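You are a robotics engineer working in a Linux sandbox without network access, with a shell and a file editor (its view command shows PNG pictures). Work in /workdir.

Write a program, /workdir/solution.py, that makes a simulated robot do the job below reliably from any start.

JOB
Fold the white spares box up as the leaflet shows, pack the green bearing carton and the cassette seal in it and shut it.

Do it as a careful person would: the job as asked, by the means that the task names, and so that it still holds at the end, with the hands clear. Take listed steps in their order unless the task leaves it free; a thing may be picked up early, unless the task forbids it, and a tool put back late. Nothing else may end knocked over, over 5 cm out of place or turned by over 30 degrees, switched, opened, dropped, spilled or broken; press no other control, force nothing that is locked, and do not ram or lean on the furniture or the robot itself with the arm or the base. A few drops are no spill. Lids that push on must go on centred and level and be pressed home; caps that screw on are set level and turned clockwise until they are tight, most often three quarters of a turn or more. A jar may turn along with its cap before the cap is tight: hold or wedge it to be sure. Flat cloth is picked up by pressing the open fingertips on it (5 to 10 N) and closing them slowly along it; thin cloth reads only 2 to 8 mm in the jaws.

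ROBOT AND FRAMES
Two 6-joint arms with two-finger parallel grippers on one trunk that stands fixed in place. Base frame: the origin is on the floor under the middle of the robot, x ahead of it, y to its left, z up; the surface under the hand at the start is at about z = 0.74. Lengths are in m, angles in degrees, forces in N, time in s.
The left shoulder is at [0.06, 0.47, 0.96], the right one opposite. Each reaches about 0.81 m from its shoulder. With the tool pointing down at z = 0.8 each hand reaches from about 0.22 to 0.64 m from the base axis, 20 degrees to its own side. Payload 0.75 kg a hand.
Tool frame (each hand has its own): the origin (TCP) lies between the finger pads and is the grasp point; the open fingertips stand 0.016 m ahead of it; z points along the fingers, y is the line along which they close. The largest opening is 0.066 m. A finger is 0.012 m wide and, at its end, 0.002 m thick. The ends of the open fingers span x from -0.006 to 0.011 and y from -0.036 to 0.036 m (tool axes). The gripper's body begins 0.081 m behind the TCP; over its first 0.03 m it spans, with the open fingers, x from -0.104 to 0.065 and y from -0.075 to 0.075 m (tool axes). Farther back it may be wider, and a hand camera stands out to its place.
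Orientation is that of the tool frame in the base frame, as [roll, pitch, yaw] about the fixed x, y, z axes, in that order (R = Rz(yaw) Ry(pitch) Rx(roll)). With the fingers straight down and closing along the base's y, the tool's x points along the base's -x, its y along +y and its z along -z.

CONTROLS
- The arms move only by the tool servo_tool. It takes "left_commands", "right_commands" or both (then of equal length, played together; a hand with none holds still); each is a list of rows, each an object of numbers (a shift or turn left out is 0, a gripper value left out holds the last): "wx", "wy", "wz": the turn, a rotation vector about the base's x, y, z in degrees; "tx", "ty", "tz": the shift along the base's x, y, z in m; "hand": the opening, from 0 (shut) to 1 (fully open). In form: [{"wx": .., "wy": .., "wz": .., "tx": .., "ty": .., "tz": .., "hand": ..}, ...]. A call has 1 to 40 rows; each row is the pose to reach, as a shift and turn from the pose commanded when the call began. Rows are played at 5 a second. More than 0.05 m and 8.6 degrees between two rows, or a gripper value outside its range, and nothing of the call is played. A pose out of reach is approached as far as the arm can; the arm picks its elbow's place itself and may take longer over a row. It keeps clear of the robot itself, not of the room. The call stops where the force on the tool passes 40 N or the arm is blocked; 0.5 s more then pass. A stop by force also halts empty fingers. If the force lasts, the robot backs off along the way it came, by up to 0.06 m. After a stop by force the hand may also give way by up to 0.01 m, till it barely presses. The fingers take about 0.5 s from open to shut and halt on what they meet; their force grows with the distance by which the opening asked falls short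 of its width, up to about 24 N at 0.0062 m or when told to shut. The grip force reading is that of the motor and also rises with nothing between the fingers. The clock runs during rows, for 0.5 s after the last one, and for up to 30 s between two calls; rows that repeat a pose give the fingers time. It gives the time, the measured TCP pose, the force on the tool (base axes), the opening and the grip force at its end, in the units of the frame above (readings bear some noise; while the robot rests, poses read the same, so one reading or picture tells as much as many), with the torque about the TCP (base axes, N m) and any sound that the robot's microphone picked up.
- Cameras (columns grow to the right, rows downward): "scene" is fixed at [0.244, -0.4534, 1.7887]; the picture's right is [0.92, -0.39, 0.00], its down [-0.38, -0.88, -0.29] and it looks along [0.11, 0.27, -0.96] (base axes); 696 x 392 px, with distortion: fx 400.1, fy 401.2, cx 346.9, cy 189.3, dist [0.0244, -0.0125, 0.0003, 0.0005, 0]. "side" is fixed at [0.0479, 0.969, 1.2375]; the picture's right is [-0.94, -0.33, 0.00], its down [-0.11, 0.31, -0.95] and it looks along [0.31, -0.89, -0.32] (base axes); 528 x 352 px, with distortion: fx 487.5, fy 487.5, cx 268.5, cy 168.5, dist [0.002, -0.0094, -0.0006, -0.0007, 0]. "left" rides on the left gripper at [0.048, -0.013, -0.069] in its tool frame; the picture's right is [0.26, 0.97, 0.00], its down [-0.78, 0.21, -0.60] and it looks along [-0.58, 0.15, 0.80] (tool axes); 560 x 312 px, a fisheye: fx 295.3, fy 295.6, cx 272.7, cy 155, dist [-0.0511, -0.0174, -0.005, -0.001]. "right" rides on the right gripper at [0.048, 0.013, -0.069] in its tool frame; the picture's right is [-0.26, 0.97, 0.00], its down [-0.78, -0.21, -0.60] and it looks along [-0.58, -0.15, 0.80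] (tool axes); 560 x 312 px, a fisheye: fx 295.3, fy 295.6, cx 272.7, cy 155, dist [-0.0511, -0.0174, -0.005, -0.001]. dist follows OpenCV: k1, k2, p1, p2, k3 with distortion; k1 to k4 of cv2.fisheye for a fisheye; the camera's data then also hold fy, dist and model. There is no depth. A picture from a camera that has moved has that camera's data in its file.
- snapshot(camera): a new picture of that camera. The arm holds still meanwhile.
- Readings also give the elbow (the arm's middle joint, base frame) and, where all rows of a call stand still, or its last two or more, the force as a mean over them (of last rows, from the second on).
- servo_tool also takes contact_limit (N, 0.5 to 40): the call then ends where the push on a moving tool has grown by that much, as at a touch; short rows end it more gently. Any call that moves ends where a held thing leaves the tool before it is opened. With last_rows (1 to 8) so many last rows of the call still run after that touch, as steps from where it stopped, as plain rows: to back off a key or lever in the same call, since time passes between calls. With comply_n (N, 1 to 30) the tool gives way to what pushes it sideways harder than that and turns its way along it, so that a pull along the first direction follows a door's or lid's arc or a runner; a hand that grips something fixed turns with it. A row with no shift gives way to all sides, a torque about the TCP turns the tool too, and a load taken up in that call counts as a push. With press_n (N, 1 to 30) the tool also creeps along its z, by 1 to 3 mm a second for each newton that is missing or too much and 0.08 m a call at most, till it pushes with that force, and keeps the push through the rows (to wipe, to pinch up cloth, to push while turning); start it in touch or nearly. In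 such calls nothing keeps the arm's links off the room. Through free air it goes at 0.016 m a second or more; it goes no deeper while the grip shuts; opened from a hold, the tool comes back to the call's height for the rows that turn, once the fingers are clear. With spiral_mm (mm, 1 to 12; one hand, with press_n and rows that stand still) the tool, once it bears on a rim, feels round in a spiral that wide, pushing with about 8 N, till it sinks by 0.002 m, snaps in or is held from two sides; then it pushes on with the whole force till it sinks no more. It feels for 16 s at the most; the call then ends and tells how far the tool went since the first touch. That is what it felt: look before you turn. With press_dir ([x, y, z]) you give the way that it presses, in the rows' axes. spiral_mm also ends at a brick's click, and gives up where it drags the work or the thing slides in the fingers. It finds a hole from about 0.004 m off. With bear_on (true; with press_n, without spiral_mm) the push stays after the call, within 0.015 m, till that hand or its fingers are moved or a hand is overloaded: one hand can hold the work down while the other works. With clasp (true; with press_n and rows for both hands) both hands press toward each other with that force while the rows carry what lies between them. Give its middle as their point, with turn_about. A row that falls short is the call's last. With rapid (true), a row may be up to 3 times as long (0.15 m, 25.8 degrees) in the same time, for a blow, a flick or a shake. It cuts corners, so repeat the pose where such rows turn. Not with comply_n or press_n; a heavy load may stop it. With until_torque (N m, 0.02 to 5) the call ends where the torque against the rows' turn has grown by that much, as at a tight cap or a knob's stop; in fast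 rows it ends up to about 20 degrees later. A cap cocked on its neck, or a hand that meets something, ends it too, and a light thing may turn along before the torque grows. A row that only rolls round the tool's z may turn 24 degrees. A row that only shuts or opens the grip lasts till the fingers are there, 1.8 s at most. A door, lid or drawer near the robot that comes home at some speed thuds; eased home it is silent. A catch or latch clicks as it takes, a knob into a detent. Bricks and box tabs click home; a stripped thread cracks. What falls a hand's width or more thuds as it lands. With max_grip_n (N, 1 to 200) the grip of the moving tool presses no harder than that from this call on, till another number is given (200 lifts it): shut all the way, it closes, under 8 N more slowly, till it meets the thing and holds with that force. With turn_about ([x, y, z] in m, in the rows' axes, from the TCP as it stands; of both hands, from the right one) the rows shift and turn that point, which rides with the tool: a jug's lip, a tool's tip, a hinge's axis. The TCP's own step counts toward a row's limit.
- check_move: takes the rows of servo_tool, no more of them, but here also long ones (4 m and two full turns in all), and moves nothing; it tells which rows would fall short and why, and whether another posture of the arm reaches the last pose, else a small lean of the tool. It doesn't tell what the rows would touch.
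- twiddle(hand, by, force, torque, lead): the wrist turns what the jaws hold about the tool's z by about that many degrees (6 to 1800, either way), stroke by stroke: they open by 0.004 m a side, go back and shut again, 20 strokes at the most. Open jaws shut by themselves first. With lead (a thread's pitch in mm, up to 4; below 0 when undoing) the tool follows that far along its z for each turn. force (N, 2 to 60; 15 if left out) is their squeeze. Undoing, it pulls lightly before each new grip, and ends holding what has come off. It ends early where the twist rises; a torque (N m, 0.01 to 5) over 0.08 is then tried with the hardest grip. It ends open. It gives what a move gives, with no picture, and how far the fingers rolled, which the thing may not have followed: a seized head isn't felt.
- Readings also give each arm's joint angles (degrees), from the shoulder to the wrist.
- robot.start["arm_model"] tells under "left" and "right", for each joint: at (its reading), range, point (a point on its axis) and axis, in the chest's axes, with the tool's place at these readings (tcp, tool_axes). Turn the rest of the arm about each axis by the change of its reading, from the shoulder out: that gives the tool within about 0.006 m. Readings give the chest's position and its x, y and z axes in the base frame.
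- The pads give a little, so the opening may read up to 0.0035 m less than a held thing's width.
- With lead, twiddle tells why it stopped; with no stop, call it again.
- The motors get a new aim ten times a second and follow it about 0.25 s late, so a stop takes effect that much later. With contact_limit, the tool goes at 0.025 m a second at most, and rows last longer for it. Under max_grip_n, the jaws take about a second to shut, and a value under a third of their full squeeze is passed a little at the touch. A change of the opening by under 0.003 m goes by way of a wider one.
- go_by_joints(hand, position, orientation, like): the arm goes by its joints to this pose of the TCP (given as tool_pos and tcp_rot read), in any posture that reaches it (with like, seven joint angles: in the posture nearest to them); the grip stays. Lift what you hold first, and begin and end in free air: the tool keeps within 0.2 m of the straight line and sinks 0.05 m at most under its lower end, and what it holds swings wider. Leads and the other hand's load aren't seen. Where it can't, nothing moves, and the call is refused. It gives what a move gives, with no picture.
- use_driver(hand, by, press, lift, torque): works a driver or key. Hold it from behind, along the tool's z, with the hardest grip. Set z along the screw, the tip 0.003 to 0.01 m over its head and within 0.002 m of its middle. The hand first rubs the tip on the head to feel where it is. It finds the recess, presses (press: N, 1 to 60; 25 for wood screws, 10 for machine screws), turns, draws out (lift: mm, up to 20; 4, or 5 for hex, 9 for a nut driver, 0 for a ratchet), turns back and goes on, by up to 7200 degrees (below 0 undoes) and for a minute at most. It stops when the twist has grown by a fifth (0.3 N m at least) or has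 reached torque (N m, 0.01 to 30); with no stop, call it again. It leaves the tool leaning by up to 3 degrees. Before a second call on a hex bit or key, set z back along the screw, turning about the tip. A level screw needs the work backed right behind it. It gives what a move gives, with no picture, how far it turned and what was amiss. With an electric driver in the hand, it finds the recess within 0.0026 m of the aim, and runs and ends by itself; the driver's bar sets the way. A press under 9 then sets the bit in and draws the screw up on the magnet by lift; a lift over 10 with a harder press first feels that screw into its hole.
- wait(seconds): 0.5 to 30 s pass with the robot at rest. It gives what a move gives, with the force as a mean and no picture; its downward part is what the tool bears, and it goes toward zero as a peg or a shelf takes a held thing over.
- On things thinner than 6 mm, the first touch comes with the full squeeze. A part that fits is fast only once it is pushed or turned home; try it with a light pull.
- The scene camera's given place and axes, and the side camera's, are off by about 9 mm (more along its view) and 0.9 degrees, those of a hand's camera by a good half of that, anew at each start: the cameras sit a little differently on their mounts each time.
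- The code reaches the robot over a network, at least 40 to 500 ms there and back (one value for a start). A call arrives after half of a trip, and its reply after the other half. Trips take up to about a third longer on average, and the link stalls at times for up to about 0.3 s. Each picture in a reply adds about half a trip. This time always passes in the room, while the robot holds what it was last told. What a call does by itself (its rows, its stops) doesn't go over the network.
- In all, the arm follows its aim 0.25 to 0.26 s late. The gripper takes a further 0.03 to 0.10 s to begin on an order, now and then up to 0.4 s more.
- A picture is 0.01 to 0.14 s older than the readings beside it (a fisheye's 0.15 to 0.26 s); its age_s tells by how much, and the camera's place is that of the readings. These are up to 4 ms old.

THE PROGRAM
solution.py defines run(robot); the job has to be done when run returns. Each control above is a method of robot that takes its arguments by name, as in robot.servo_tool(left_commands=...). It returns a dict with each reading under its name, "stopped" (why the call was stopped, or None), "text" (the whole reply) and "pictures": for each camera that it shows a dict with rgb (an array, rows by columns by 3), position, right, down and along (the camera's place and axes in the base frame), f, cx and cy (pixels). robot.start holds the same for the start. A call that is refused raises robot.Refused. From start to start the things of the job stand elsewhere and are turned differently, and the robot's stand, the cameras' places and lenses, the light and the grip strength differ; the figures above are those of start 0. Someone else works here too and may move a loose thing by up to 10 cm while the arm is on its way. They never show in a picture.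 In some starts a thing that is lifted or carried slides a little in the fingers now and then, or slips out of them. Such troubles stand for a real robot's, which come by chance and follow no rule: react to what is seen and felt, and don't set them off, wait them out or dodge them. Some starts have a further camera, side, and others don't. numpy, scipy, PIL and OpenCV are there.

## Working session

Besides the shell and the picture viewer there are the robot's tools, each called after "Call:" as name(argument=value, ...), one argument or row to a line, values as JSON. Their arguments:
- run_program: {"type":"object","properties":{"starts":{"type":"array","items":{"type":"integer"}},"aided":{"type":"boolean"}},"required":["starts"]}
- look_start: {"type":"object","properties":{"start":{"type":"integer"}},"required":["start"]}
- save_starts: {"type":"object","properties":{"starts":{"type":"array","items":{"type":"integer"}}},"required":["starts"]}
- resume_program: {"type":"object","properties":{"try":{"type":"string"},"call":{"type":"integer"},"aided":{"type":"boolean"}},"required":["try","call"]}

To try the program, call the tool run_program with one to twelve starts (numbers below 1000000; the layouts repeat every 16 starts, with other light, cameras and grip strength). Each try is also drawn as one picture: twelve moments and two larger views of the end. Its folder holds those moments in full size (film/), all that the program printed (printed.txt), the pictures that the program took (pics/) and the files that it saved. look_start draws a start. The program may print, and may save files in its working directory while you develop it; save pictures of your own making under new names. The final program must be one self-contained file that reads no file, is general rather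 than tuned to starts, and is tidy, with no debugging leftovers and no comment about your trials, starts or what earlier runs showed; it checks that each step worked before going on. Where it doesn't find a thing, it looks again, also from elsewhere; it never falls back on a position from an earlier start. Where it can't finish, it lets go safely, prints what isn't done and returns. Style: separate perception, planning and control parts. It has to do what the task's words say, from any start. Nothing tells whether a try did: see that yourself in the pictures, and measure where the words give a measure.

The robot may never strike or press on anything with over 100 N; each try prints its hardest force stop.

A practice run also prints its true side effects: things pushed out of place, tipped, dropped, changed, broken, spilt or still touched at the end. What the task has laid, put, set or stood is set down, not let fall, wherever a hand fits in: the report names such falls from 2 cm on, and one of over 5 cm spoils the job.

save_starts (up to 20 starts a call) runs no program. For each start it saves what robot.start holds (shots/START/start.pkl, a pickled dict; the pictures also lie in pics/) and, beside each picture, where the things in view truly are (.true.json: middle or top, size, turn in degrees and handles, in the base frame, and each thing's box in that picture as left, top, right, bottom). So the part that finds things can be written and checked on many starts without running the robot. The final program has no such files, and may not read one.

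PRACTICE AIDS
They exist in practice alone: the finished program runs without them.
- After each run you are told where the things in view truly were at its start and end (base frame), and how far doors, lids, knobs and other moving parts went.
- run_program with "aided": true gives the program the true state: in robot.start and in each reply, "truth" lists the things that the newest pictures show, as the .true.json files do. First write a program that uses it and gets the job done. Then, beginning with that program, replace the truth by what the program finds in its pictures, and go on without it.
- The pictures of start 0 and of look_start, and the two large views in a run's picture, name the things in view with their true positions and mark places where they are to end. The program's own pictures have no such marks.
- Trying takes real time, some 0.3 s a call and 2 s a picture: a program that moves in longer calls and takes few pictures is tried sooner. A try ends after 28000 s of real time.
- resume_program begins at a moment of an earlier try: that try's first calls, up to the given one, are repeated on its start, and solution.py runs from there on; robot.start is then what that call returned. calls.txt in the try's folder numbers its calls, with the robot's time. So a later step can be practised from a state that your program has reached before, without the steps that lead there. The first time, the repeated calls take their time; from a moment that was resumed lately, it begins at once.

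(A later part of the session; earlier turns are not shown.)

```bash
cd /workdir; cat dev/f_task.py
```

```text
# ======================================================================================
# The job
# ======================================================================================

STATION = np.array([0.43, -0.235, -18.0])
TOP = 1000 * CARD


def swung(point, hinge, degrees):
    """A point turned about a hinge (pivot, axis)."""
    return hinge[0] + turn(hinge[1], degrees) @ (point - hinge[0])


class Cell:
    """Skills that the steps of the job share."""

    def __init__(self, robot):
        self.arms = {hand: Arm(hand, robot.start) for hand in HANDS}
        self.tracker = Tracker(self.arms)
        self.motion = Motion(robot, self.arms, self.tracker)
        self.plan = Planner(self.arms, self.tracker)

    def picture(self, name):
        return self.tracker.take_in(name, self.motion.call("snapshot", camera=name)["pictures"][name])

    def travel(self, hand, way, tolerance=None):
        self.motion.go(tolerance=tolerance, **{hand: self.plan.route(hand, way)})

    def hover(self, hand, way, height=0.02):
        self.travel(hand, Way(way.tip + height * EZ, way.R, way.width), 0.002)

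    def press(self, force, **ways):
        """Set fingertips down and press."""
        for hand, way in ways.items():
            self.hover(hand, way)
        self.motion.move(speed=0.05, **{hand: [Way(way.tip), Way(push=-force * EZ)] for hand, way in ways.items()})

    def let_go(self, *hands, by=0.03 * EZ):
        """Take the load off where the fingertips now are, and draw them away."""
        tips = {hand: self.motion.pose(hand)[0] for hand in hands}
        self.motion.move(speed=0.06, free=hands, **{hand: [Way(tip + 0.1 * by, push=np.zeros(3)), Way(tip + by)]
                                                    for hand, tip in tips.items()})

    def calibrate(self):
        tracker, motion, plan = self.tracker, self.motion, self.plan
        motion.go(**{hand: [plan.park(hand)] for hand in HANDS})
        camera = self.picture("scene")
        tracker.find_blank(camera)
        tracker.fit_box(camera, 8)
        for hand, views in (("right", [((0, -120), 20, 0.30), ((0, 0), 85, 0.24), ((60, -140), -25, 0.20)]),
                            ("left", [((0, 60), -55, 0.30), ((-30, 80), -110, 0.22), ((50, 120), -10, 0.20)])):
            for number, (spot, yaw, distance) in enumerate(views):
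                way = plan.view(hand, plan.at(*spot, 0), yaw, distance)
                if way is None:
                    continue
                self.travel(hand, way)
                camera = self.picture(hand)
                tracker.fit_fingers(camera)
                tracker.fit_box(camera, 45 if number == 0 else 26)
            self.travel(hand, plan.park(hand))

    def drag(self, goal, spots):
        """Slide the blank to `goal` (x, y, heading) under a fingertip of each hand."""
        plan, box = self.plan, self.tracker["box"]
        start, paths = np.array([box[0], box[1], box[5]]), {}
        places = [start + (goal - start) * u for u in np.linspace(0, 1, 7)]
        for hand, spot in spots.items():
            points = [np.array([x, y, TABLE_Z + CARD]) + rot_z(yaw) @ [*spot, 0] / 1000 for x, y, yaw in places]
            away, options = bearing_of(points[3] - self.arms[hand].kin.shoulder), []
            for tilt in range(0, 45, 6):
                R = pointing(away, tilt, away)
                ways = [Way(point - lowest_corner(R), R, 0.0) for point in points]
                options.append((tilt / 15, ways, [(way, {}) for way in ways]))
            paths[hand] = plan.choose(hand, options, [plan.park(HANDS[hand == "left"])])
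        self.press(11, **{hand: ways[0] for hand, ways in paths.items()})
        for ways in paths.values():
            for before, way in zip(ways, ways[1:]):
                way.push = 4.5 * unit(way.tip - before.tip + 1e-9) - 11 * EZ
        longest = max(np.linalg.norm(ways[-1].tip - ways[0].tip) for ways in paths.values())
        self.motion.together(1 + longest / 0.05, **{hand: ways[1:] for hand, ways in paths.items()})
        self.tracker.moved_to(goal, 0.01, 3)
        self.let_go(*HANDS)

    def edge_postures(self, inward, tilts, sideways=range(-40, 41, 8)):
        """Open-hand postures whose lower finger faces `inward`: tilt, roll, axes, and finger-to-middle offset."""
        toward = bearing_of(inward @ self.plan.axes())
        for yaw, tilt, roll in product((90, -90), tilts, sideways):
            R = self.plan.lean(toward + yaw, tilt, toward, roll)
            yield tilt, roll, R, FULL_OPEN / 2 * R[:, 1] * np.sign(R[:, 1] @ inward) + 0.0048 * abs(R[2, 0]) * EZ

    def catch_edge(self, hand, way, inward, force=8):
        """Slide a fingertip along the table against a flat edge; return how far off the plan it ends."""
        motion, outside = self.motion, Way(way.tip - 0.009 * inward, way.R, way.width)
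        self.hover(hand, outside)
        motion.move(speed=0.04, **{hand: [Way(outside.tip - 0.001 * EZ, push=-3 * EZ)]})
        drop = min(motion.pose(hand)[0][2] - way.tip[2], 0.004) * EZ
        motion.move(speed=0.03, **{hand: [Way(way.tip + drop, push=-1.5 * EZ), Way(push=force * inward - 1.5 * EZ)]})
        self.note("in")
        return motion.pose(hand)[0] - way.tip

    def start_side(self, side, holder, lifter, along, angle):
        """Give a side's crease its first set: pin the side and tip the rest of the blank up about it."""
        plan, motion, tracker = self.plan, self.motion, self.tracker
        s = 1 if side == "far" else -1
        pivot, axis = plan.hinge(side)
        hinge, inward, angles = (pivot, -axis), plan.axes() @ EX * s, np.linspace(0, angle, 8)
        R, t = tracker.frames()["near" if s > 0 else "far"]
        edge = R @ [-s * 0.1465, along / 1000, 0] + t
        raised = edge[2] > TABLE_Z + 0.009
        grasp = edge + 0.015 * inward * raised + (TABLE_Z + 0.003 * raised - edge[2]) * EZ

        def tipped(degrees):
            spin, (R0, t0) = turn(hinge[1], degrees), tracker.box_frame()
            return panel_frames({side: degrees}, spin @ R0, swung(t0, hinge, degrees))

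        pin = plan.pin(holder, [plan.at(s * 111, y, TOP) for y in (along + 20, along)],
                       [plan.park(lifter)], [tipped(0), tipped(angle)])
        options = []
        for tilt, roll, R, centre in self.edge_postures(inward, (40, 34) if raised else (8, 16)):
            ways = [Way(swung(grasp, hinge, a) + centre, R, FULL_OPEN) for a in angles]
            options.append((abs(roll) / 10 + abs(tilt - 40 * raised) / 3, ways, [(way, {}) for way in ways[::7]]))
        ways = plan.choose(lifter, options, [pin])
        self.press(19, **{holder: pin})
        outside = Way(ways[0].tip - 0.026 * inward, ways[0].R, FULL_OPEN)
        if raised:
            self.hover(lifter, outside)
            motion.go(speed=0.05, tolerance=0.0015, **{lifter: [outside]})
        else:
            shift = self.catch_edge(lifter, ways[0], inward)
            for way, a in zip(ways, angles):
                way.tip, way.push = way.tip + shift, turn(hinge[1], a) @ (7 * inward + 1.5 * EZ)
        motion.move(speed=0.05, **{lifter: ways})
        self.note("lift")
        motion.call("wait", seconds=6)
        motion.move(speed=0.07, **{lifter: ways[6:1:-1]})
        self.let_go(holder)
        self.note("back")
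        motion.move(speed=0.05, **{lifter: [Way(way.tip, push=0 * EZ) for way in ways[1::-1]] + [outside]})
        self.let_go(lifter)
        self.note("free")

    def fold_side(self, side, hand="right"):
        """Fold a side over with one hand: the jaws close on it as its edge comes up, and then lean over."""
        plan, motion, arm = self.plan, self.motion, self.arms[hand]
        bearing, rest = 0 if side == "far" else 180, self.tracker.angle(side)
        out = plan.axes() @ rot_z(bearing) @ EX
        depth = min(50 * np.sin(rest * RAD) - 1.5, 32)
        stages = [(angle, 0) for angle in np.linspace(rest, 88, 8)] + [(88 + tilt, tilt) for tilt in np.linspace(6, 50, 6)]
        options = []
        for yaw, roll, along in product((90, -90), (0, -10, 10, -20, 20), (0, -40, 40)):
            def pose(angle, tilt, width=None, clear=0, yaw=yaw, roll=roll, along=along):
                R = plan.lean(bearing + yaw, tilt, bearing, roll)
                width = depth / np.tan((angle - tilt) * RAD) + 1 if width is None else width
                edge = plan.at(0, along, 1.4 + 50 * np.sin(angle * RAD)) + (0.0965 + 0.05 * np.cos(angle * RAD)) * out
                across = R[:, 1] * np.sign(R[:, 1] @ out)
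                return Way(edge + (depth * R[:, 2] + (clear - width / 2) * across) / 1000, R, width / 1000)
            options.append((abs(roll) / 3 + abs(along) / 40, pose, [(pose(*stages[i]), {}) for i in (0, 7, 10, 13)]))
        pose = plan.choose(hand, options, enough=10)

        def move(*ways, **options):
            return motion.move(speed=0.04, spin=20, options=options, **{hand: list(ways)})

        astride = pose(rest, 0, 66, 9)
        self.hover(hand, astride, 0.03 + depth / 1000)
        move(astride, Way(push=-3 * EZ))
        self.note("down", [hand])
        ways = [pose(*stage) for stage in stages]
        for way, short in zip(ways, [0, 0.003] + [0.007] * 12):
            way.width = max(way.width - short, 0)
        move(*ways)
        motion.call("wait", seconds=10)
        self.note("held", [hand])
        move(*[pose(88 + tilt, tilt, 0) for tilt in (40, 30, 20, 10, 0)])
        move(Way(width=0.03, push=0 * EZ), Way())
        self.let_go(hand, by=0.05 * EZ)
        self.note("free", [hand])


    def shift_box(self, goal, hand="right"):
        """Slide the box to `goal` (x, y, heading) by a side wall."""
        plan, motion, box = self.plan, self.motion, self.tracker["box"]
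        start, frames, options = np.array([box[0], box[1], box[5]]), self.tracker.frames(), []
        for (s, side), yaw, along, roll in product(((-1, "near"), (1, "far")), (90, -90), (-20, 20), (0, -15, 15)):
            R, t = frames[side]
            grip = plan.local(R @ [s * 0.1145, along / 1000, 0] + t) / 1000
            axes = plan.axes().T @ plan.lean(yaw, 4, 90 + 90 * s, roll)
            ways = [Way(np.array([x, y, TABLE_Z]) + rot_z(heading) @ grip, rot_z(heading) @ axes, 0.0)
                    for x, y, heading in (start + (goal - start) * u for u in np.linspace(0, 1, 5))]
            astride = Way(ways[0].tip, ways[0].R, 0.03)
            options.append((abs(roll) / 5, [astride, *ways], [(astride, frames), (ways[-1], {})]))
        astride, *ways = plan.choose(hand, options)
        self.hover(hand, astride, 0.05)
        motion.move(speed=0.08, **{hand: [astride, ways[0], Way(), Way()]})
        motion.move(speed=0.06, spin=15, free=[hand], **{hand: ways[1:]})
        motion.move(**{hand: [Way(width=0.03), Way()]})
        self.tracker.moved_to(goal, 0.006, 4)
        self.let_go(hand, by=0.055 * EZ)

    def plan_ear(self, ear, hand, others):
        """Fingertip waypoints that sweep an ear round, from just outside it to well past square."""
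        s, e = (1 if "far" in ear else -1), (1 if "front" in ear else -1)
        spot, options = np.array([s * 0.1165, e * 0.143, 0]), []
        states = [self.tracker.frames(**{ear: angle}) for angle in (-12, *np.linspace(0, 136, 11))]
        away = bearing_of(self.plan.hinge(ear)[0] - self.arms[hand].kin.shoulder)
        for tilt, swerve, yaw in product((0, 8, 16), (0, -50, 50), range(-120, 121, 30)):
            R = pointing(away + yaw, tilt, away + swerve)
            hull, ways = finger_points(0.024) @ R.T, []
            for frames in states:
                face, t = frames[ear]
                reach = (hull @ face[:, 2]).max() + CARD / 2
                ways.append(Way(face @ spot + t - reach * face[:, 2], R, 0.0))
            options.append((tilt / 3 + abs(yaw) / 100, ways, [(ways[i], {}) for i in (0, 4, 7, 11)]))
        return self.plan.choose(hand, options, others)

    def fold_ear(self, ear, hand):
        ways = self.plan_ear(ear, hand, [None])
        self.hover(hand, ways[0], 0.045)
        self.motion.move(speed=0.07, **{hand: ways})
        self.motion.call("wait", seconds=3)
        self.note(ear, [hand])
        self.motion.move(speed=0.07, **{hand: ways[:5:-1]})
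        self.let_go(hand, by=0.05 * EZ)
        self.tracker.expect(ear, 78, 8)

    def side_grips(self, side, along, yaws=(90, -90)):
        """Postures that grip a side wall upright: cost, tip and axes in the box's frame."""
        s = 1 if side == "far" else -1
        for yaw, roll in product(yaws, (0, -12, 12, -24, 24)):
            axes = self.plan.axes().T @ self.plan.lean(yaw, 3, 90 + 90 * s, roll)
            yield abs(roll) / 5, np.array([s * 0.0975, along / 1000, 0.02]), axes

    def carried(self, grip, place, lift=0.0, push=None):
        """The waypoint of a grip when the box is at `place` (x, y, heading)."""
        spin = rot_z(place[2])
        return Way(np.array([place[0], place[1], TABLE_Z + lift]) + spin @ grip[0], spin @ grip[1], 0.0, push)

    def take_side(self, grip, hand="right"):
        here = self.carried(grip, self.tracker.x[[0, 1, 5]])
        outward = self.plan.axes() @ EX * np.sign(grip[0][0])
        astride = Way(here.tip + 0.007 * outward, here.R, 0.04)
        self.hover(hand, astride, 0.05)
        self.motion.move(speed=0.08, **{hand: [astride, Way(here.tip, width=0.012, push=-3 * EZ), Way(width=0.0), Way(), Way()]})

    def raise_front(self):
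        """Tip the box up by its near side, get a finger under the front's edge, and raise the front wall."""
        plan, motion, tracker = self.plan, self.motion, self.tracker
        hinge, place, options = plan.hinge("front"), tracker.x[[0, 1, 5]], []
        angles = np.array([4, 15, 30, 45, 60, 75, 85, 95])
        for along, toward, tilt, yaw in product((-20, -80), (-90, -75, -60, -45), (40, 44), (90, -90)):
            R = plan.lean(toward + yaw, tilt, toward)
            across = R[:, 1] * np.sign(R[2, 1])
            ways = [Way(swung(plan.at(along, 190, 0), hinge, angle) + across * width / 2, R, width)
                    for angle, width in zip(angles, np.linspace(FULL_OPEN, 0.025, len(angles)))]
            options.append(((toward + 90) / 10 + (tilt - 40) / 4 + (along + 80) / 30, ways, [(way, {}) for way in ways[::7]]))
        ways = plan.choose("left", options, [plan.park("right")])
        grip = plan.choose("right", [(cost + (30 - along) / 15, grip, [(self.carried(grip, place, lift), {}) for lift in (0, 0.03)])
                                     for along in (30, 10, -10, -30) for cost, *grip in self.side_grips("near", along)],
                           ways[::2] + ways[-1:])
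        self.take_side(grip)
        self.note("grip")
        outside = Way(ways[0].tip + plan.axes() @ [0, 0.028, 0], ways[0].R, FULL_OPEN)
        self.hover("left", outside)
        motion.move(speed=0.05, right=[self.carried(grip, place, 0.03, 1 * EZ)], left=[outside])
        self.note("lifted"); tell(self); self.picture("left")
        motion.move(speed=0.05, left=ways[:1])
        motion.move(speed=0.04, left=ways[1:2], right=[self.carried(grip, place, 0, -8 * EZ)])
        self.note("lowered")
        for part in (ways[2:4], ways[4:6], ways[6:]):
            motion.move(speed=0.06, left=part)
            self.note("up")
        motion.call("wait", seconds=6)
        motion.move(speed=0.08, left=ways[:2:-1])
        self.let_go("left", by=0.04 * EZ + plan.axes() @ [0, 0.02, 0])
        self.note("free")
        self.grip = grip

    def slide_held(self, grip, goal, hand="right"):
        start = self.tracker.x[[0, 1, 5]]
        ways = [self.carried(grip, start + (goal - start) * u, 0, -1 * EZ) for u in np.linspace(0, 1, 6)]
        self.motion.move(speed=0.06, spin=15, **{hand: ways})
        self.motion.move(**{hand: [Way(width=0.03, push=0 * EZ), Way()]})
        self.tracker.moved_to(goal, 0.006, 4)
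        self.let_go(hand, by=0.055 * EZ)

    def plan_roll(self, stages, lever=39):
        """Left-hand waypoints for stages (front wall, rim, inner wall, outer finger's gap, push in and down)."""
        plan, options = self.plan, []
        for along, yaw, roll in product((0, -15, -30), (0, 180), (0, 8, 16, 24)):
            ways = []
            for front, rim, inner, gap, inward, down in stages:
                face, t = panel_frames({"front": front, "rim": rim, "inner": inner}, t=EZ * CARD / 2)["inner"]
                slope = front + rim + inner
                if slope > 92:
                    tip = 1000 * (face @ [0, (158 + lever) / 1000, -CARD / 2] + t) + [0, 2 * max(np.sin(slope * RAD), 0), 0]
                else:
                    tip = 1000 * (face @ [0, 0.2055, -CARD / 2] + t) + [0, 2, lever - 47.5]
                tilt, width = 28, 60
                if gap is not None:
                    span = 103 + max(gap, 0) - tip[1]
                    tilt = np.clip(np.arctan2(tip[2] - 14, span) / RAD, 1, 28)
                    width = span / np.cos(tilt * RAD)
                R = plan.lean(yaw, tilt, -90, roll)
                across = R[:, 1] * np.sign(R[:, 1] @ plan.axes() @ EY)
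                ways.append(Way(plan.at(along, *tip[1:]) + across * width / 2000, R,
                                max(width + min(gap or 0, 0), 0) / 1000, plan.axes() @ [0, -inward, -down]))
            options.append((abs(along) / 10 + roll / 4, ways, [(way, {}) for way in ways[::-3] + ways[:1]]))
        return plan.choose("left", options, [plan.park("right")])

    def roll_over(self):
        """One finger rolls the inner wall over and down, the other backs the front wall, and they close."""
        plan, motion = self.plan, self.motion
        front, rim, inner = map(self.tracker.angle, ("front", "rim", "inner"))
        ways = self.plan_roll([(front - 8, rim, inner, None, 0, 0), (front + 3, rim + 2, inner + 2, None, 0, 0),
                               (72, rim + 5, inner + 5, None, 1, 2), (87, rim + 6, inner + 10, None, 0.5, 5),
                               (90, 30, 90, 7, 0.5, 8), (90, 33, 102, 3, 1, 9), (90, 42, 110, -5, 3, 6),
                               (90, 60, 110, -8, 3, 5), (90, 80, 100, -10, 3, 5)])
        self.press(18, right=plan.pin("right", [plan.at(0, y, TOP) for y in (-20, -40, -60)], ways[3::2]))
        self.hover("left", ways[0], 0.04)
        for part in [ways[:3]] + [[way] for way in ways[3:]]:
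            if not motion.move(speed=0.04, left=part):
                break
            self.note("roll", ["left"])
        else:
            motion.move(left=[Way(width=0.0), Way(), Way(), Way()])
        self.note("shut", ["left"])

    def roll_off(self):
        self.motion.move(left=[Way(push=0 * EZ), Way(width=0.05), Way()])
        self.let_go(*HANDS, by=0.05 * EZ)
        self.note("free")

    def pin_floor(self, others, states=None):
        spots = [self.plan.at(x, y, TOP) for x, y in ((-10, 30), (-30, 40), (-40, 55))]
        self.press(16, left=self.plan.pin("left", spots, others, states))

    def raise_back(self):
        """Catch the edge of the lid's flap with a fingertip, and swing lid and back wall up."""
        plan, motion, tracker = self.plan, self.motion, self.tracker
        inward, options = plan.axes() @ EY, []
        # back wall, lid, the hand's lean, the finger's reach past the edge, its push along the lid
        stages = [(0, 0, 12, 0, 4), (1, 1, 12, 0, 4), (3, 3, 16, 0, 3.5), (6, 6, 28, 0, 2.5), (10, 9, 40, 6, 1), (15, 10, 40, 20, 0),
                  *[(back, 10, 40, 20, 0) for back in (27, 40, 53, 66, 79)], (91, 12, 32, 22, 0), (91, 27, 22, 24, 0), (91, 42, 12, 26, 0)]
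        for yaw, roll in product((0, 180), (0, -8, 8)):
            ways = []
            for back, lid, tilt, reach, force in stages:
                face, t = tracker.frames(back=back, lid=lid, flap=lid / 8)["flap"]
                R, width = plan.lean(yaw, tilt, 90, roll), np.interp(back, (10, 50), (FULL_OPEN, 0.025))
                tip = face @ [0, (reach - 387) / 1000, -CARD / 2] + t + width / 2 * R[:, 1] * np.sign(R[:, 1] @ inward)
                ways.append(Way(tip, R, width, force * face[:, 1]))
            options.append((abs(roll) / 3, ways, [(way, {}) for way in ways[::-3] + ways[:1]]))
        ways = plan.choose("right", options, [plan.park("left")])
        self.pin_floor(ways[-3:], [tracker.frames(back=91, lid=42)])
        shift = self.catch_edge("right", ways[0], inward, 5)
        for way, share in zip(ways, (1, 1, 1, 1, 0.7, 0.4)):
            way.tip = way.tip + share * shift
        for part in (ways[:3], ways[3:4], ways[4:6], ways[6:9], ways[9:12], ways[12:]):
            motion.move(speed=0.06, right=part)
            self.note("up", ["right"])
        motion.call("wait", seconds=5)
        motion.move(speed=0.1, right=ways[:7:-1])
        self.let_go("right", by=0.04 * EZ - 0.02 * inward)
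        self.note("free")

    def bend(self, crease, grips, stages):
        """Grip a panel of the standing lid, and turn it through stages (back wall, lid, the panel's crease)."""
        plan, motion, tracker = self.plan, self.motion, self.tracker
        rest, options = [tracker.angle(name) for name in ("back", "lid", crease)], []
        for (cost, spot, bearing), flip, (extra, path) in product(grips, (1, -1), enumerate(stages)):
            along = rot_z(bearing) @ EX
            axes, ways = np.c_[np.cross(flip * EZ, along), flip * EZ, along], []
            corners = np.array([rest, *path], float)
            for back, lid, angle in np.vstack([np.linspace(a, b, 4, endpoint=False) for a, b in zip(corners, corners[1:])] + [corners[-1]]):
                face, t = tracker.frames(**{"back": back, "lid": lid, crease: angle})[crease]
                ways.append(Way(face @ [*spot, 0] / 1000 + t, face @ axes, 0.0))
            outside = Way(ways[0].tip - 0.055 * ways[0].R[:, 2], ways[0].R, 0.05)
            options.append((cost + extra, [outside, *ways], [(way, {}) for way in [outside, *ways[::2]]]))
        outside, *ways = plan.choose("right", options)
        self.travel("right", outside, 0.003)
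        motion.move(speed=0.07, right=[Way(ways[0].tip), Way(width=0.0), Way(), Way()])
        self.note("grip", ["right"])
        for first in range(1, len(ways), 4):
            motion.move(speed=0.08, right=ways[first:first + 4])
            self.note("bend", ["right"])
        motion.call("wait", seconds=5)
        angle = 0.6 * stages[0][-1][2]
        tracker.expect(crease, angle, 8)
        face, t = tracker.frames()[crease]
        last, (face0, t0) = ways[0], tracker.frames(**{crease: rest[2]})[crease]
        motion.move(speed=0.08, right=[*ways[-2:-4:-1], Way(face @ face0.T @ (last.tip - t0) + t, face @ face0.T @ last.R),
                                       Way(width=0.035), Way()])
        self.note("open", ["right"])
        self.let_go("right", by=-0.055 * motion.pose("right")[1][:, 2])
        self.note("free", ["right"])

    def fold_wing(self, side):
        s = 1 if side == "far" else -1
        grips = [(abs(lean - 20) / 5, (s * (116 - lean / 5), -304), 90 + s * lean) for lean in (10, 20, 30)]
        self.bend(side + " wing", grips, [[(back, lid, 30), (back, lid, 75), (back, lid, 122)]
                                          for back, lid in ((60, 28), (52, 22), (68, 35), (45, 15))])

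    def fold_flap(self):
        grips = [(abs(x) / 30 + abs(lean) / 5, (x, -357), 90 + lean) for x in (0, -30, 30) for lean in (0, -15, 15)]
        self.bend("flap", grips, [[(45, 15, 45), (30, 3, 85), (back, 0, 135 - back)] for back in (22, 28)])
```

```bash
cd /workdir; cat dev/c_percept.py
```

```text
# ======================================================================================
# Perception: one filter holds the box's place and folds, and the errors of arms and cameras
# ======================================================================================

RAD = np.pi / 180


def profiles(image, pixels, normal, offsets):
    spots = pixels[:, None] + normal[:, None] * offsets[None, :, None]
    return map_coordinates(image, [spots[..., 1], spots[..., 0]], order=1, mode="constant", cval=np.nan)


def peaks(score, offsets):
    """Offset and height of the best inner peak in each row; height 0 where there is none."""
    with np.errstate(invalid="ignore"):
        inner = (score[:, 1:-1] >= score[:, :-2]) & (score[:, 1:-1] >= score[:, 2:])
    k = np.where(inner, score[:, 1:-1], 0).argmax(1)
    row = np.arange(len(score))
    a, b, c = (np.nan_to_num(score[row, k + i]) for i in range(3))
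    fine = np.clip((a - c) / (2 * (a - 2 * b + c) - 1e-9), -0.5, 0.5)
    return offsets[k + 1] + fine * (offsets[1] - offsets[0]), np.where(inner[row, k], b, 0)


class Tracker:
    """An iterated Kalman filter on picture edges. Lengths in m, angles in degrees."""

    def __init__(self, arms):
        self.arms = arms
        blocks = [("box", [1, 1, 3e-4, 0.05, 0.05, 90]), ("scene", [0.008] * 2 + [0.012] + [0.7] * 3),
                  ("scene jitter", [3e-4] * 3 + [0.01] * 3)] + [(name, [0.3]) for name in CREASES]
        for hand in HANDS:
            blocks += [(hand + " joints", [0.8, 0.8, 0.8, 2.5, 2.5, 2.5]), (hand + " tool", [0.002] * 3),
                       (hand + " mount", [0.005] * 3 + [0.4] * 3), (hand + " local", [0.0012] * 3 + [0.2] * 3)]
        ends = np.cumsum([len(sigma) for _, sigma in blocks])
        self.at = {name: np.arange(end - len(sigma), end) for (name, sigma), end in zip(blocks, ends)}
        self.sigma = np.concatenate([sigma for _, sigma in blocks])
        self.x, self.P = np.zeros(ends[-1]), np.diag(self.sigma ** 2)
        self.x[2] = TABLE_Z + CARD / 2
        self.seen_from = {hand: (np.zeros(3), np.eye(3)) for hand in HANDS}

    def __getitem__(self, name):
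        return self.x[self.at[name]]

    def angle(self, crease):
        return float(self[crease][0])

    def spread(self, name):
        return np.sqrt(np.diag(self.P)[self.at[name]])

    def forget(self, index, value, sigma):
        self.x[index] = value
        self.P[index, :] = self.P[:, index] = 0
        self.P[index, index] = np.square(sigma)

    def expect(self, crease, angle, sigma):
        self.forget(self.at[crease], angle, sigma)

    def loosen(self, shift, twist):
        """The box may have slid."""
        self.P[[0, 1, 5], [0, 1, 5]] += np.square([shift, shift, twist])

    def moved_to(self, place, shift, twist):
        self.x[[0, 1, 5]] = place
        self.loosen(shift, twist)

    def box_frame(self):
        x = self["box"]
        return from_rotvec([x[3], x[4], 0]) @ rot_z(x[5]), x[:3]

    def frames(self, **changed):
        return panel_frames({**{name: self.angle(name) for name in CREASES}, **changed}, *self.box_frame())

    # ---- arms and cameras

    def kinship(self, hand, tcp, R):
        """How much of the error found in the hand's last picture holds at this pose."""
        tcp0, R0 = self.seen_from[hand]
        return np.exp(-np.linalg.norm(tcp - tcp0) / 0.25 - np.linalg.norm(R - R0) / 2.5)

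    def tool_pose(self, hand, q):
        tcp, R, _, _ = self.arms[hand].kin.forward(q + self[hand + " joints"])
        local = self[hand + " local"] * self.kinship(hand, *self.arms[hand].kin.forward(q)[:2])
        return tcp + R @ self[hand + " tool"] + local[:3], from_rotvec(local[3:]) @ R

    def tip_pose(self, hand, q):
        tcp, R = self.tool_pose(hand, q)
        return tcp + R[:, 2] * TIP_AHEAD, R

    def joints_for(self, hand, tip, R):
        kin, local = self.arms[hand].kin, np.zeros(6)
        for _ in range(2):
            plain = from_rotvec(-local[3:]) @ R
            tcp = tip - R[:, 2] * TIP_AHEAD - local[:3] - plain @ self[hand + " tool"]
            q = kin.inverse(tcp, plain) - self[hand + " joints"]
            local = self[hand + " local"] * self.kinship(hand, *kin.forward(q)[:2])
        return q

    def take_in(self, name, picture):
        """Make a camera of a new picture, and renew the part of its error that is not lasting."""
        camera = Camera(picture)
        camera.name, camera.given = name, (camera.place, camera.axes)
        camera.light = gaussian_filter(np.log(camera.rgb.mean(2) + 6), 0.7)
        if name == "scene":
            index, keep = self.at["scene jitter"], 0.0
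        else:
            place, axes = camera_mount(name)
            R = camera.axes @ axes.T
            tcp = camera.place - R @ place
            camera.q, camera.width = self.arms[name].kin.inverse(tcp, R), self.arms[name].width
            index, keep = self.at[name + " local"], 0.97 * self.kinship(name, tcp, R)
            self.seen_from[name] = (tcp, R)
        self.x[index] *= keep
        self.P[index, :] *= keep
        self.P[:, index] *= keep
        self.P[index, index] += (1 - keep ** 2) * self.sigma[index] ** 2
        self.place(camera)
        return camera

    def place(self, camera):
        """Put a camera where the filter has it; return how its shift and turn follow from the state."""
        A = np.zeros((6, len(self.x)))
        if camera.name == "scene":
            error = self["scene"] + self["scene jitter"]
            camera.place, camera.axes = camera.given[0] + error[:3], from_rotvec(error[3:]) @ camera.given[1]
            A[:, self.at["scene"]] = A[:, self.at["scene jitter"]] = np.diag([1, 1, 1, RAD, RAD, RAD])
            return A
        hand = camera.name
        (tcp, R), (place, axes), mount = self.tool_pose(hand, camera.q), camera_mount(hand), self[hand + " mount"]
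        camera.place, camera.axes = tcp + R @ (place + mount[:3]), R @ from_rotvec(mount[3:]) @ axes
        _, _, points, directions = self.arms[hand].kin.forward(camera.q + self[hand + " joints"])
        A[:, self.at[hand + " joints"]] = RAD * np.c_[np.cross(directions, camera.place - points), directions].T
        A[:3, self.at[hand + " tool"]] = A[:3, self.at[hand + " mount"][:3]] = R
        A[3:, self.at[hand + " mount"][3:]] = RAD * R
        A[:3, self.at[hand + " local"][:3]] = np.eye(3)
        A[:, self.at[hand + " local"][3:]] = RAD * np.c_[np.cross(np.eye(3), camera.place - tcp), np.eye(3)].T
        return A

    def hidden(self, camera):
        """Mask of what the robot covers in a picture, and of a fisheye's dark rim."""
        mask = np.zeros(camera.rgb.shape[:2], np.uint8)
        for hand, arm in self.arms.items():
            if hand == camera.name:
                tcp, R = self.tool_pose(hand, camera.q)
                for side in (-1, 1):
                    hull = finger_hull(side, camera.width)
                    for k in (0, 4, 8):
                        cloud = hull[k:k + 8, None] + (hull[k:k + 8] - hull[k:k + 8, None]) * 0.5
                        pixels = camera.project(tcp + cloud.reshape(-1, 3) @ R.T)
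                        cv2.fillConvexPoly(mask, cv2.convexHull(np.clip(pixels, -2e3, 2e3).astype(np.int32)), 1)
                continue
            tcp, R = self.tool_pose(hand, arm.q)
            joints = arm.kin.forward(arm.q + self[hand + " joints"])[2]
            balls = hand_balls(hand, arm.width)
            balls = [(tcp + R @ b[:3], b[3] + 0.002) for b in balls] + [
                (a + (b - a) * u, 0.04 + 0.03 * near_elbow) for a, b in (joints[1:3], joints[[3, 2]])
                for u, near_elbow in zip(np.linspace(0, 1, 13), np.linspace(0, 1, 13) ** 2)]
            for centre, radius in balls:
                sight = centre - camera.place
                if unit(sight) @ camera.axes[:, 2] > 0.3 and np.linalg.norm(sight) > 1.2 * radius:
                    u = unit(np.cross(sight, camera.axes[:, 1]))
                    a = np.linspace(0, 2 * np.pi, 12)[:, None]
                    ring = centre + radius * (np.cos(a) * u + np.sin(a) * np.cross(unit(sight), u))
                    cv2.fillConvexPoly(mask, cv2.convexHull(camera.project(ring).astype(np.int32)), 1)
        if camera.fisheye:
            v, u = np.indices(mask.shape)
            mask[np.hypot(u - camera.centre[0], v - camera.centre[1]) > 0.9 * camera.focal[0]] = 1
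        return cv2.dilate(mask, np.ones((5, 5) if camera.fisheye else (3, 3), np.uint8)) > 0

    # ---- fitting

    def fit(self, measure, reaches):
        """Update the state by `measure(reach)`, which gives pixel errors, their slopes and their weights."""
        x0, information = self.x.copy(), np.linalg.inv(self.P)
        for reach in reaches:
            error, H, weight = measure(reach)
            scale, step = max(0.6, reach / 4), np.zeros(len(x0))
            for _ in range(4):
                w = weight / (1 + ((error - H @ step) / scale) ** 2) ** 1.5 / (2 * scale) ** 2
                total = information + H.T @ (H * w[:, None])
                step = np.linalg.solve(total, H.T @ (w * error) - information @ (self.x - x0))
            self.x += step
        self.P = np.linalg.inv(total)
        return np.abs(error - H @ step) < 1.2

    def fit_fingers(self, camera):
        """Find where the hand's camera sits by the outline of the open fingers; return the share that fits."""
        hand, rows = camera.name, []
        for s in (-1, 1):
            for a, b, n in (((4.8, -0.3, 16), (-4.8, -0.3, 16), 6), ((-4.8, -0.3, 16), (-15.6, 2.7, -14), 14),
                            ((4.8, 1.9, 16), (10.9, 14.9, -14), 14)):
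                a, b, inside = (np.array([x, s * (500 * camera.width + y), z]) / 1000 for x, y, z in (a, b, (0, 5, 0)))
                rows += [(a + (b - a) * u, unit(b - a), unit(a + (b - a) * u - inside))
                         for u in (np.arange(n) + 1.2) / (n + 1.4)]
        edge = [np.array(column) for column in zip(*rows)]

        def outline():
            self.place(camera)
            tcp, R = self.tool_pose(hand, camera.q)
            points = tcp + edge[0] @ R.T
            return (R, points, *camera.normals(points, edge[1] @ R.T, edge[2] @ R.T))

        def measure(reach):
            R, points, pixels, normal = outline()
            offsets = np.arange(-reach - 1.5, reach + 1.6, 0.5)
            light = np.exp(profiles(camera.light, pixels, normal, offsets))
            error, height = peaks((light[:, 4:] - light[:, :-4]) / light[:, :-4] ** 0.5, offsets[2:-2])
            slope, H = -camera.gradient(points, normal), np.zeros((len(points), len(self.x)))
            H[:, self.at[hand + " mount"]] = np.c_[slope @ R, RAD * np.cross(points - camera.place, slope) @ R]
            return error, H, 1.0 * (height > 1.5)

        _, _, pixels, normal = outline()
        shifts = np.mgrid[-40:41:2, -40:41:2].reshape(2, -1).T
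        dark = np.minimum(camera.light, np.percentile(camera.light, 8) + 0.9)
        spots = [(pixels + k * normal + shifts[:, None]).round().astype(int) for k in (5, -5)]
        outer, inner = (dark[s[..., 1].clip(0, len(dark) - 1), s[..., 0]] for s in spots)
        shift = shifts[(outer - inner).sum(1).argmax()]
        x0, information = self.x.copy(), np.linalg.inv(self.P)
        index = self.at[hand + " mount"][:3]
        slide = -(camera.axes[:, :2] @ (shift / camera.focal) * 0.095) @ self.tool_pose(hand, camera.q)[1]
        self.x[index] += slide
        self.P[index, index] += 0.004 ** 2
        share = self.fit(measure, (12, 8, 5, 3, 2)).mean()
        if share < 0.6:
            self.x, self.P = x0, np.linalg.inv(information)
        return share

    def features(self, camera, frames, chosen):
        """The chosen feature points as a picture shows them, and the kind of mark each should make."""
        index = np.nonzero(chosen)[0]
        number = np.array([list(frames).index(name) for name in F_PANEL[index]])
        Rs, ts = (np.array([frame[i] for frame in frames.values()])[number] for i in (0, 1))
        points, tangents, outward = (np.einsum("nij,nj->ni", Rs, a[index]) for a in (F_POINT, F_TANGENT, F_NORMAL))
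        points, face = points + ts, Rs[:, :, 2]
        parent = np.array([frames[PANELS[name].parent or name][0][:, 2] for name in F_PANEL[index]])
        flat = (F_KIND[index] != "cut") & ((face * parent).sum(1) > 0.985)
        bent = (F_KIND[index] == "crease") & ~flat
        sight = unit(points - camera.place)
        near_face = face * -np.sign((face * sight).sum(1))[:, None]
        outward[bent] = unit(-face[bent] - parent[bent] + 0.2 * outward[bent])
        points += np.where(bent[:, None], outward, near_face) * CARD / 2
        pixels, normal = camera.normals(points, tangents, outward)
        height, width = camera.light.shape
        seen = (pixels > 3).all(1) & (pixels < [width - 4, height - 4]).all(1) & (sight @ camera.axes[:, 2] > 0.4)
        reach, hit = first_hit(frames, camera.place, sight)
        seen &= (reach > np.linalg.norm(points - camera.place, axis=1) - 0.006) | (hit == number)
        seen &= np.abs((face * sight).sum(1)) > 0.15
        margin = np.clip(0.003 * camera.focal[0] / np.linalg.norm(points - camera.place, axis=1), 2.5, 8)[:, None]
        safe = np.where(seen[:, None], pixels, camera.centre)
        behind = first_hit(frames, camera.place, camera.rays(safe + margin * normal))[0]
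        gap = behind - np.linalg.norm(points - camera.place, axis=1)
        mark = np.where(flat, "line", np.where(np.isinf(behind), "outline", "shade"))
        slit = (mark == "shade") & ~bent & (gap < 0.008)
        seen &= ~slit & ~(bent & (mark == "shade"))
        return index[seen], points[seen], pixels[seen], normal[seen], mark[seen]

    @staticmethod
    def strength(light, mark):
        """How well each spot of a profile (half-pixel steps) shows its mark; 6 samples are lost at each end."""
        fall = light[:, 4:-8] - light[:, 8:-4] + 0 * (light[:, :-12] + light[:, 12:])
        groove = np.minimum(light[:, :-12], light[:, 12:]) - light[:, 6:-6]
        return np.where((mark == "line")[:, None], 4 * groove,
                        np.where((mark == "outline")[:, None], fall, 1.5 * np.abs(fall)))

    def fit_box(self, camera, reach, without=()):
        """Fit the box to a picture; return how many points agree and their share of those that should."""
        light = np.where(self.hidden(camera), np.nan, camera.light)
        chosen = ~np.isin(F_PANEL, [name for crease in without for name in carried_by(crease)])

        def measure(reach):
            A, frames = self.place(camera), self.frames()
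            index, points, pixels, normal, mark = self.features(camera, frames, chosen)
            offsets = np.arange(-reach - 3.5, reach + 3.6, 0.5)
            score = self.strength(profiles(light, pixels, normal, offsets), mark)
            error, height = peaks(score * np.exp(-0.5 * (offsets[6:-6] / reach) ** 2), offsets[6:-6])
            slope = camera.gradient(points, normal)
            H = -np.c_[slope, np.cross(points - camera.place, slope)] @ A
            H[:, :6] += np.c_[slope, RAD * np.cross(points - self["box"][:3], slope)]
            for name in CREASES:
                R, t = frames[name]
                lever = np.cross(points - R @ PANELS[name].pivot - t, slope) @ (R @ PANELS[name].axis)
                H[:, self.at[name][0]] = RAD * lever * F_MOVED_BY[name][index]
            weight = np.clip(height / 0.12 - 0.4, 0, 1) * np.where(mark == "outline", 1, 0.5 if reach < 9 else 0)
            clear = ~np.isnan(score[:, len(offsets) // 2 - 6])
            camera.marks = index[clear], pixels[clear], mark[clear], weight[clear]
            return error[clear], H[clear], weight[clear]

        reaches = [r for r in (45, 35, 26, 20, 15, 11, 8, 6, 4.5) if r <= reach] + [3, 3]
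        agree = self.fit(measure, reaches) & (camera.marks[3] > 0)
        camera.agree = agree
        self.place(camera)
        outline = camera.marks[2] == "outline"
        return int(agree.sum()), agree[outline].sum() / max(1, outline.sum())

    def find_blank(self, camera):
        """Search the table in the scene picture for the flat blank, and start the box's state there."""
        cell, z = 0.004, TABLE_Z + CARD
        xs, ys = np.arange(0.0, 0.95, cell), np.arange(-0.95, 0.65, cell)
        grid = np.stack([*np.meshgrid(xs, ys, indexing="ij"), np.full((len(xs), len(ys)), z)], -1)
        pixels = camera.project(grid)
        top = map_coordinates(np.where(self.hidden(camera), np.nan, camera.light), [pixels[..., 1], pixels[..., 0]],
                              order=1, cval=np.nan)
        white = np.nanpercentile(top, 96)
        top = np.nan_to_num(np.clip((top - white + 0.45) / 0.2, -1, 1)).astype(np.float32)
        best = (-np.inf,)
        for yaw in np.arange(-180, 180, 3):
            shape = np.zeros((221, 221), np.uint8)
            for panel in PANELS.values():
                corners = (panel.outline @ rot_z(yaw).T)[:, 1::-1] / cell + 110
                cv2.fillConvexPoly(shape, corners.round().astype(np.int32), 1)
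            ring = cv2.dilate(shape, np.ones((11, 11), np.uint8)) - shape
            score = cv2.filter2D(top, -1, (0.5 * shape - ring).astype(np.float32), borderType=cv2.BORDER_CONSTANT)
            i, j = np.unravel_index(score.argmax(), score.shape)
            best = max(best, (score[i, j] / (0.5 * shape.sum() + ring.sum()), xs[i], ys[j], yaw))
        self.forget([0, 1, 5], best[1:], [0.1, 0.1, 20])
        return best[0]
```

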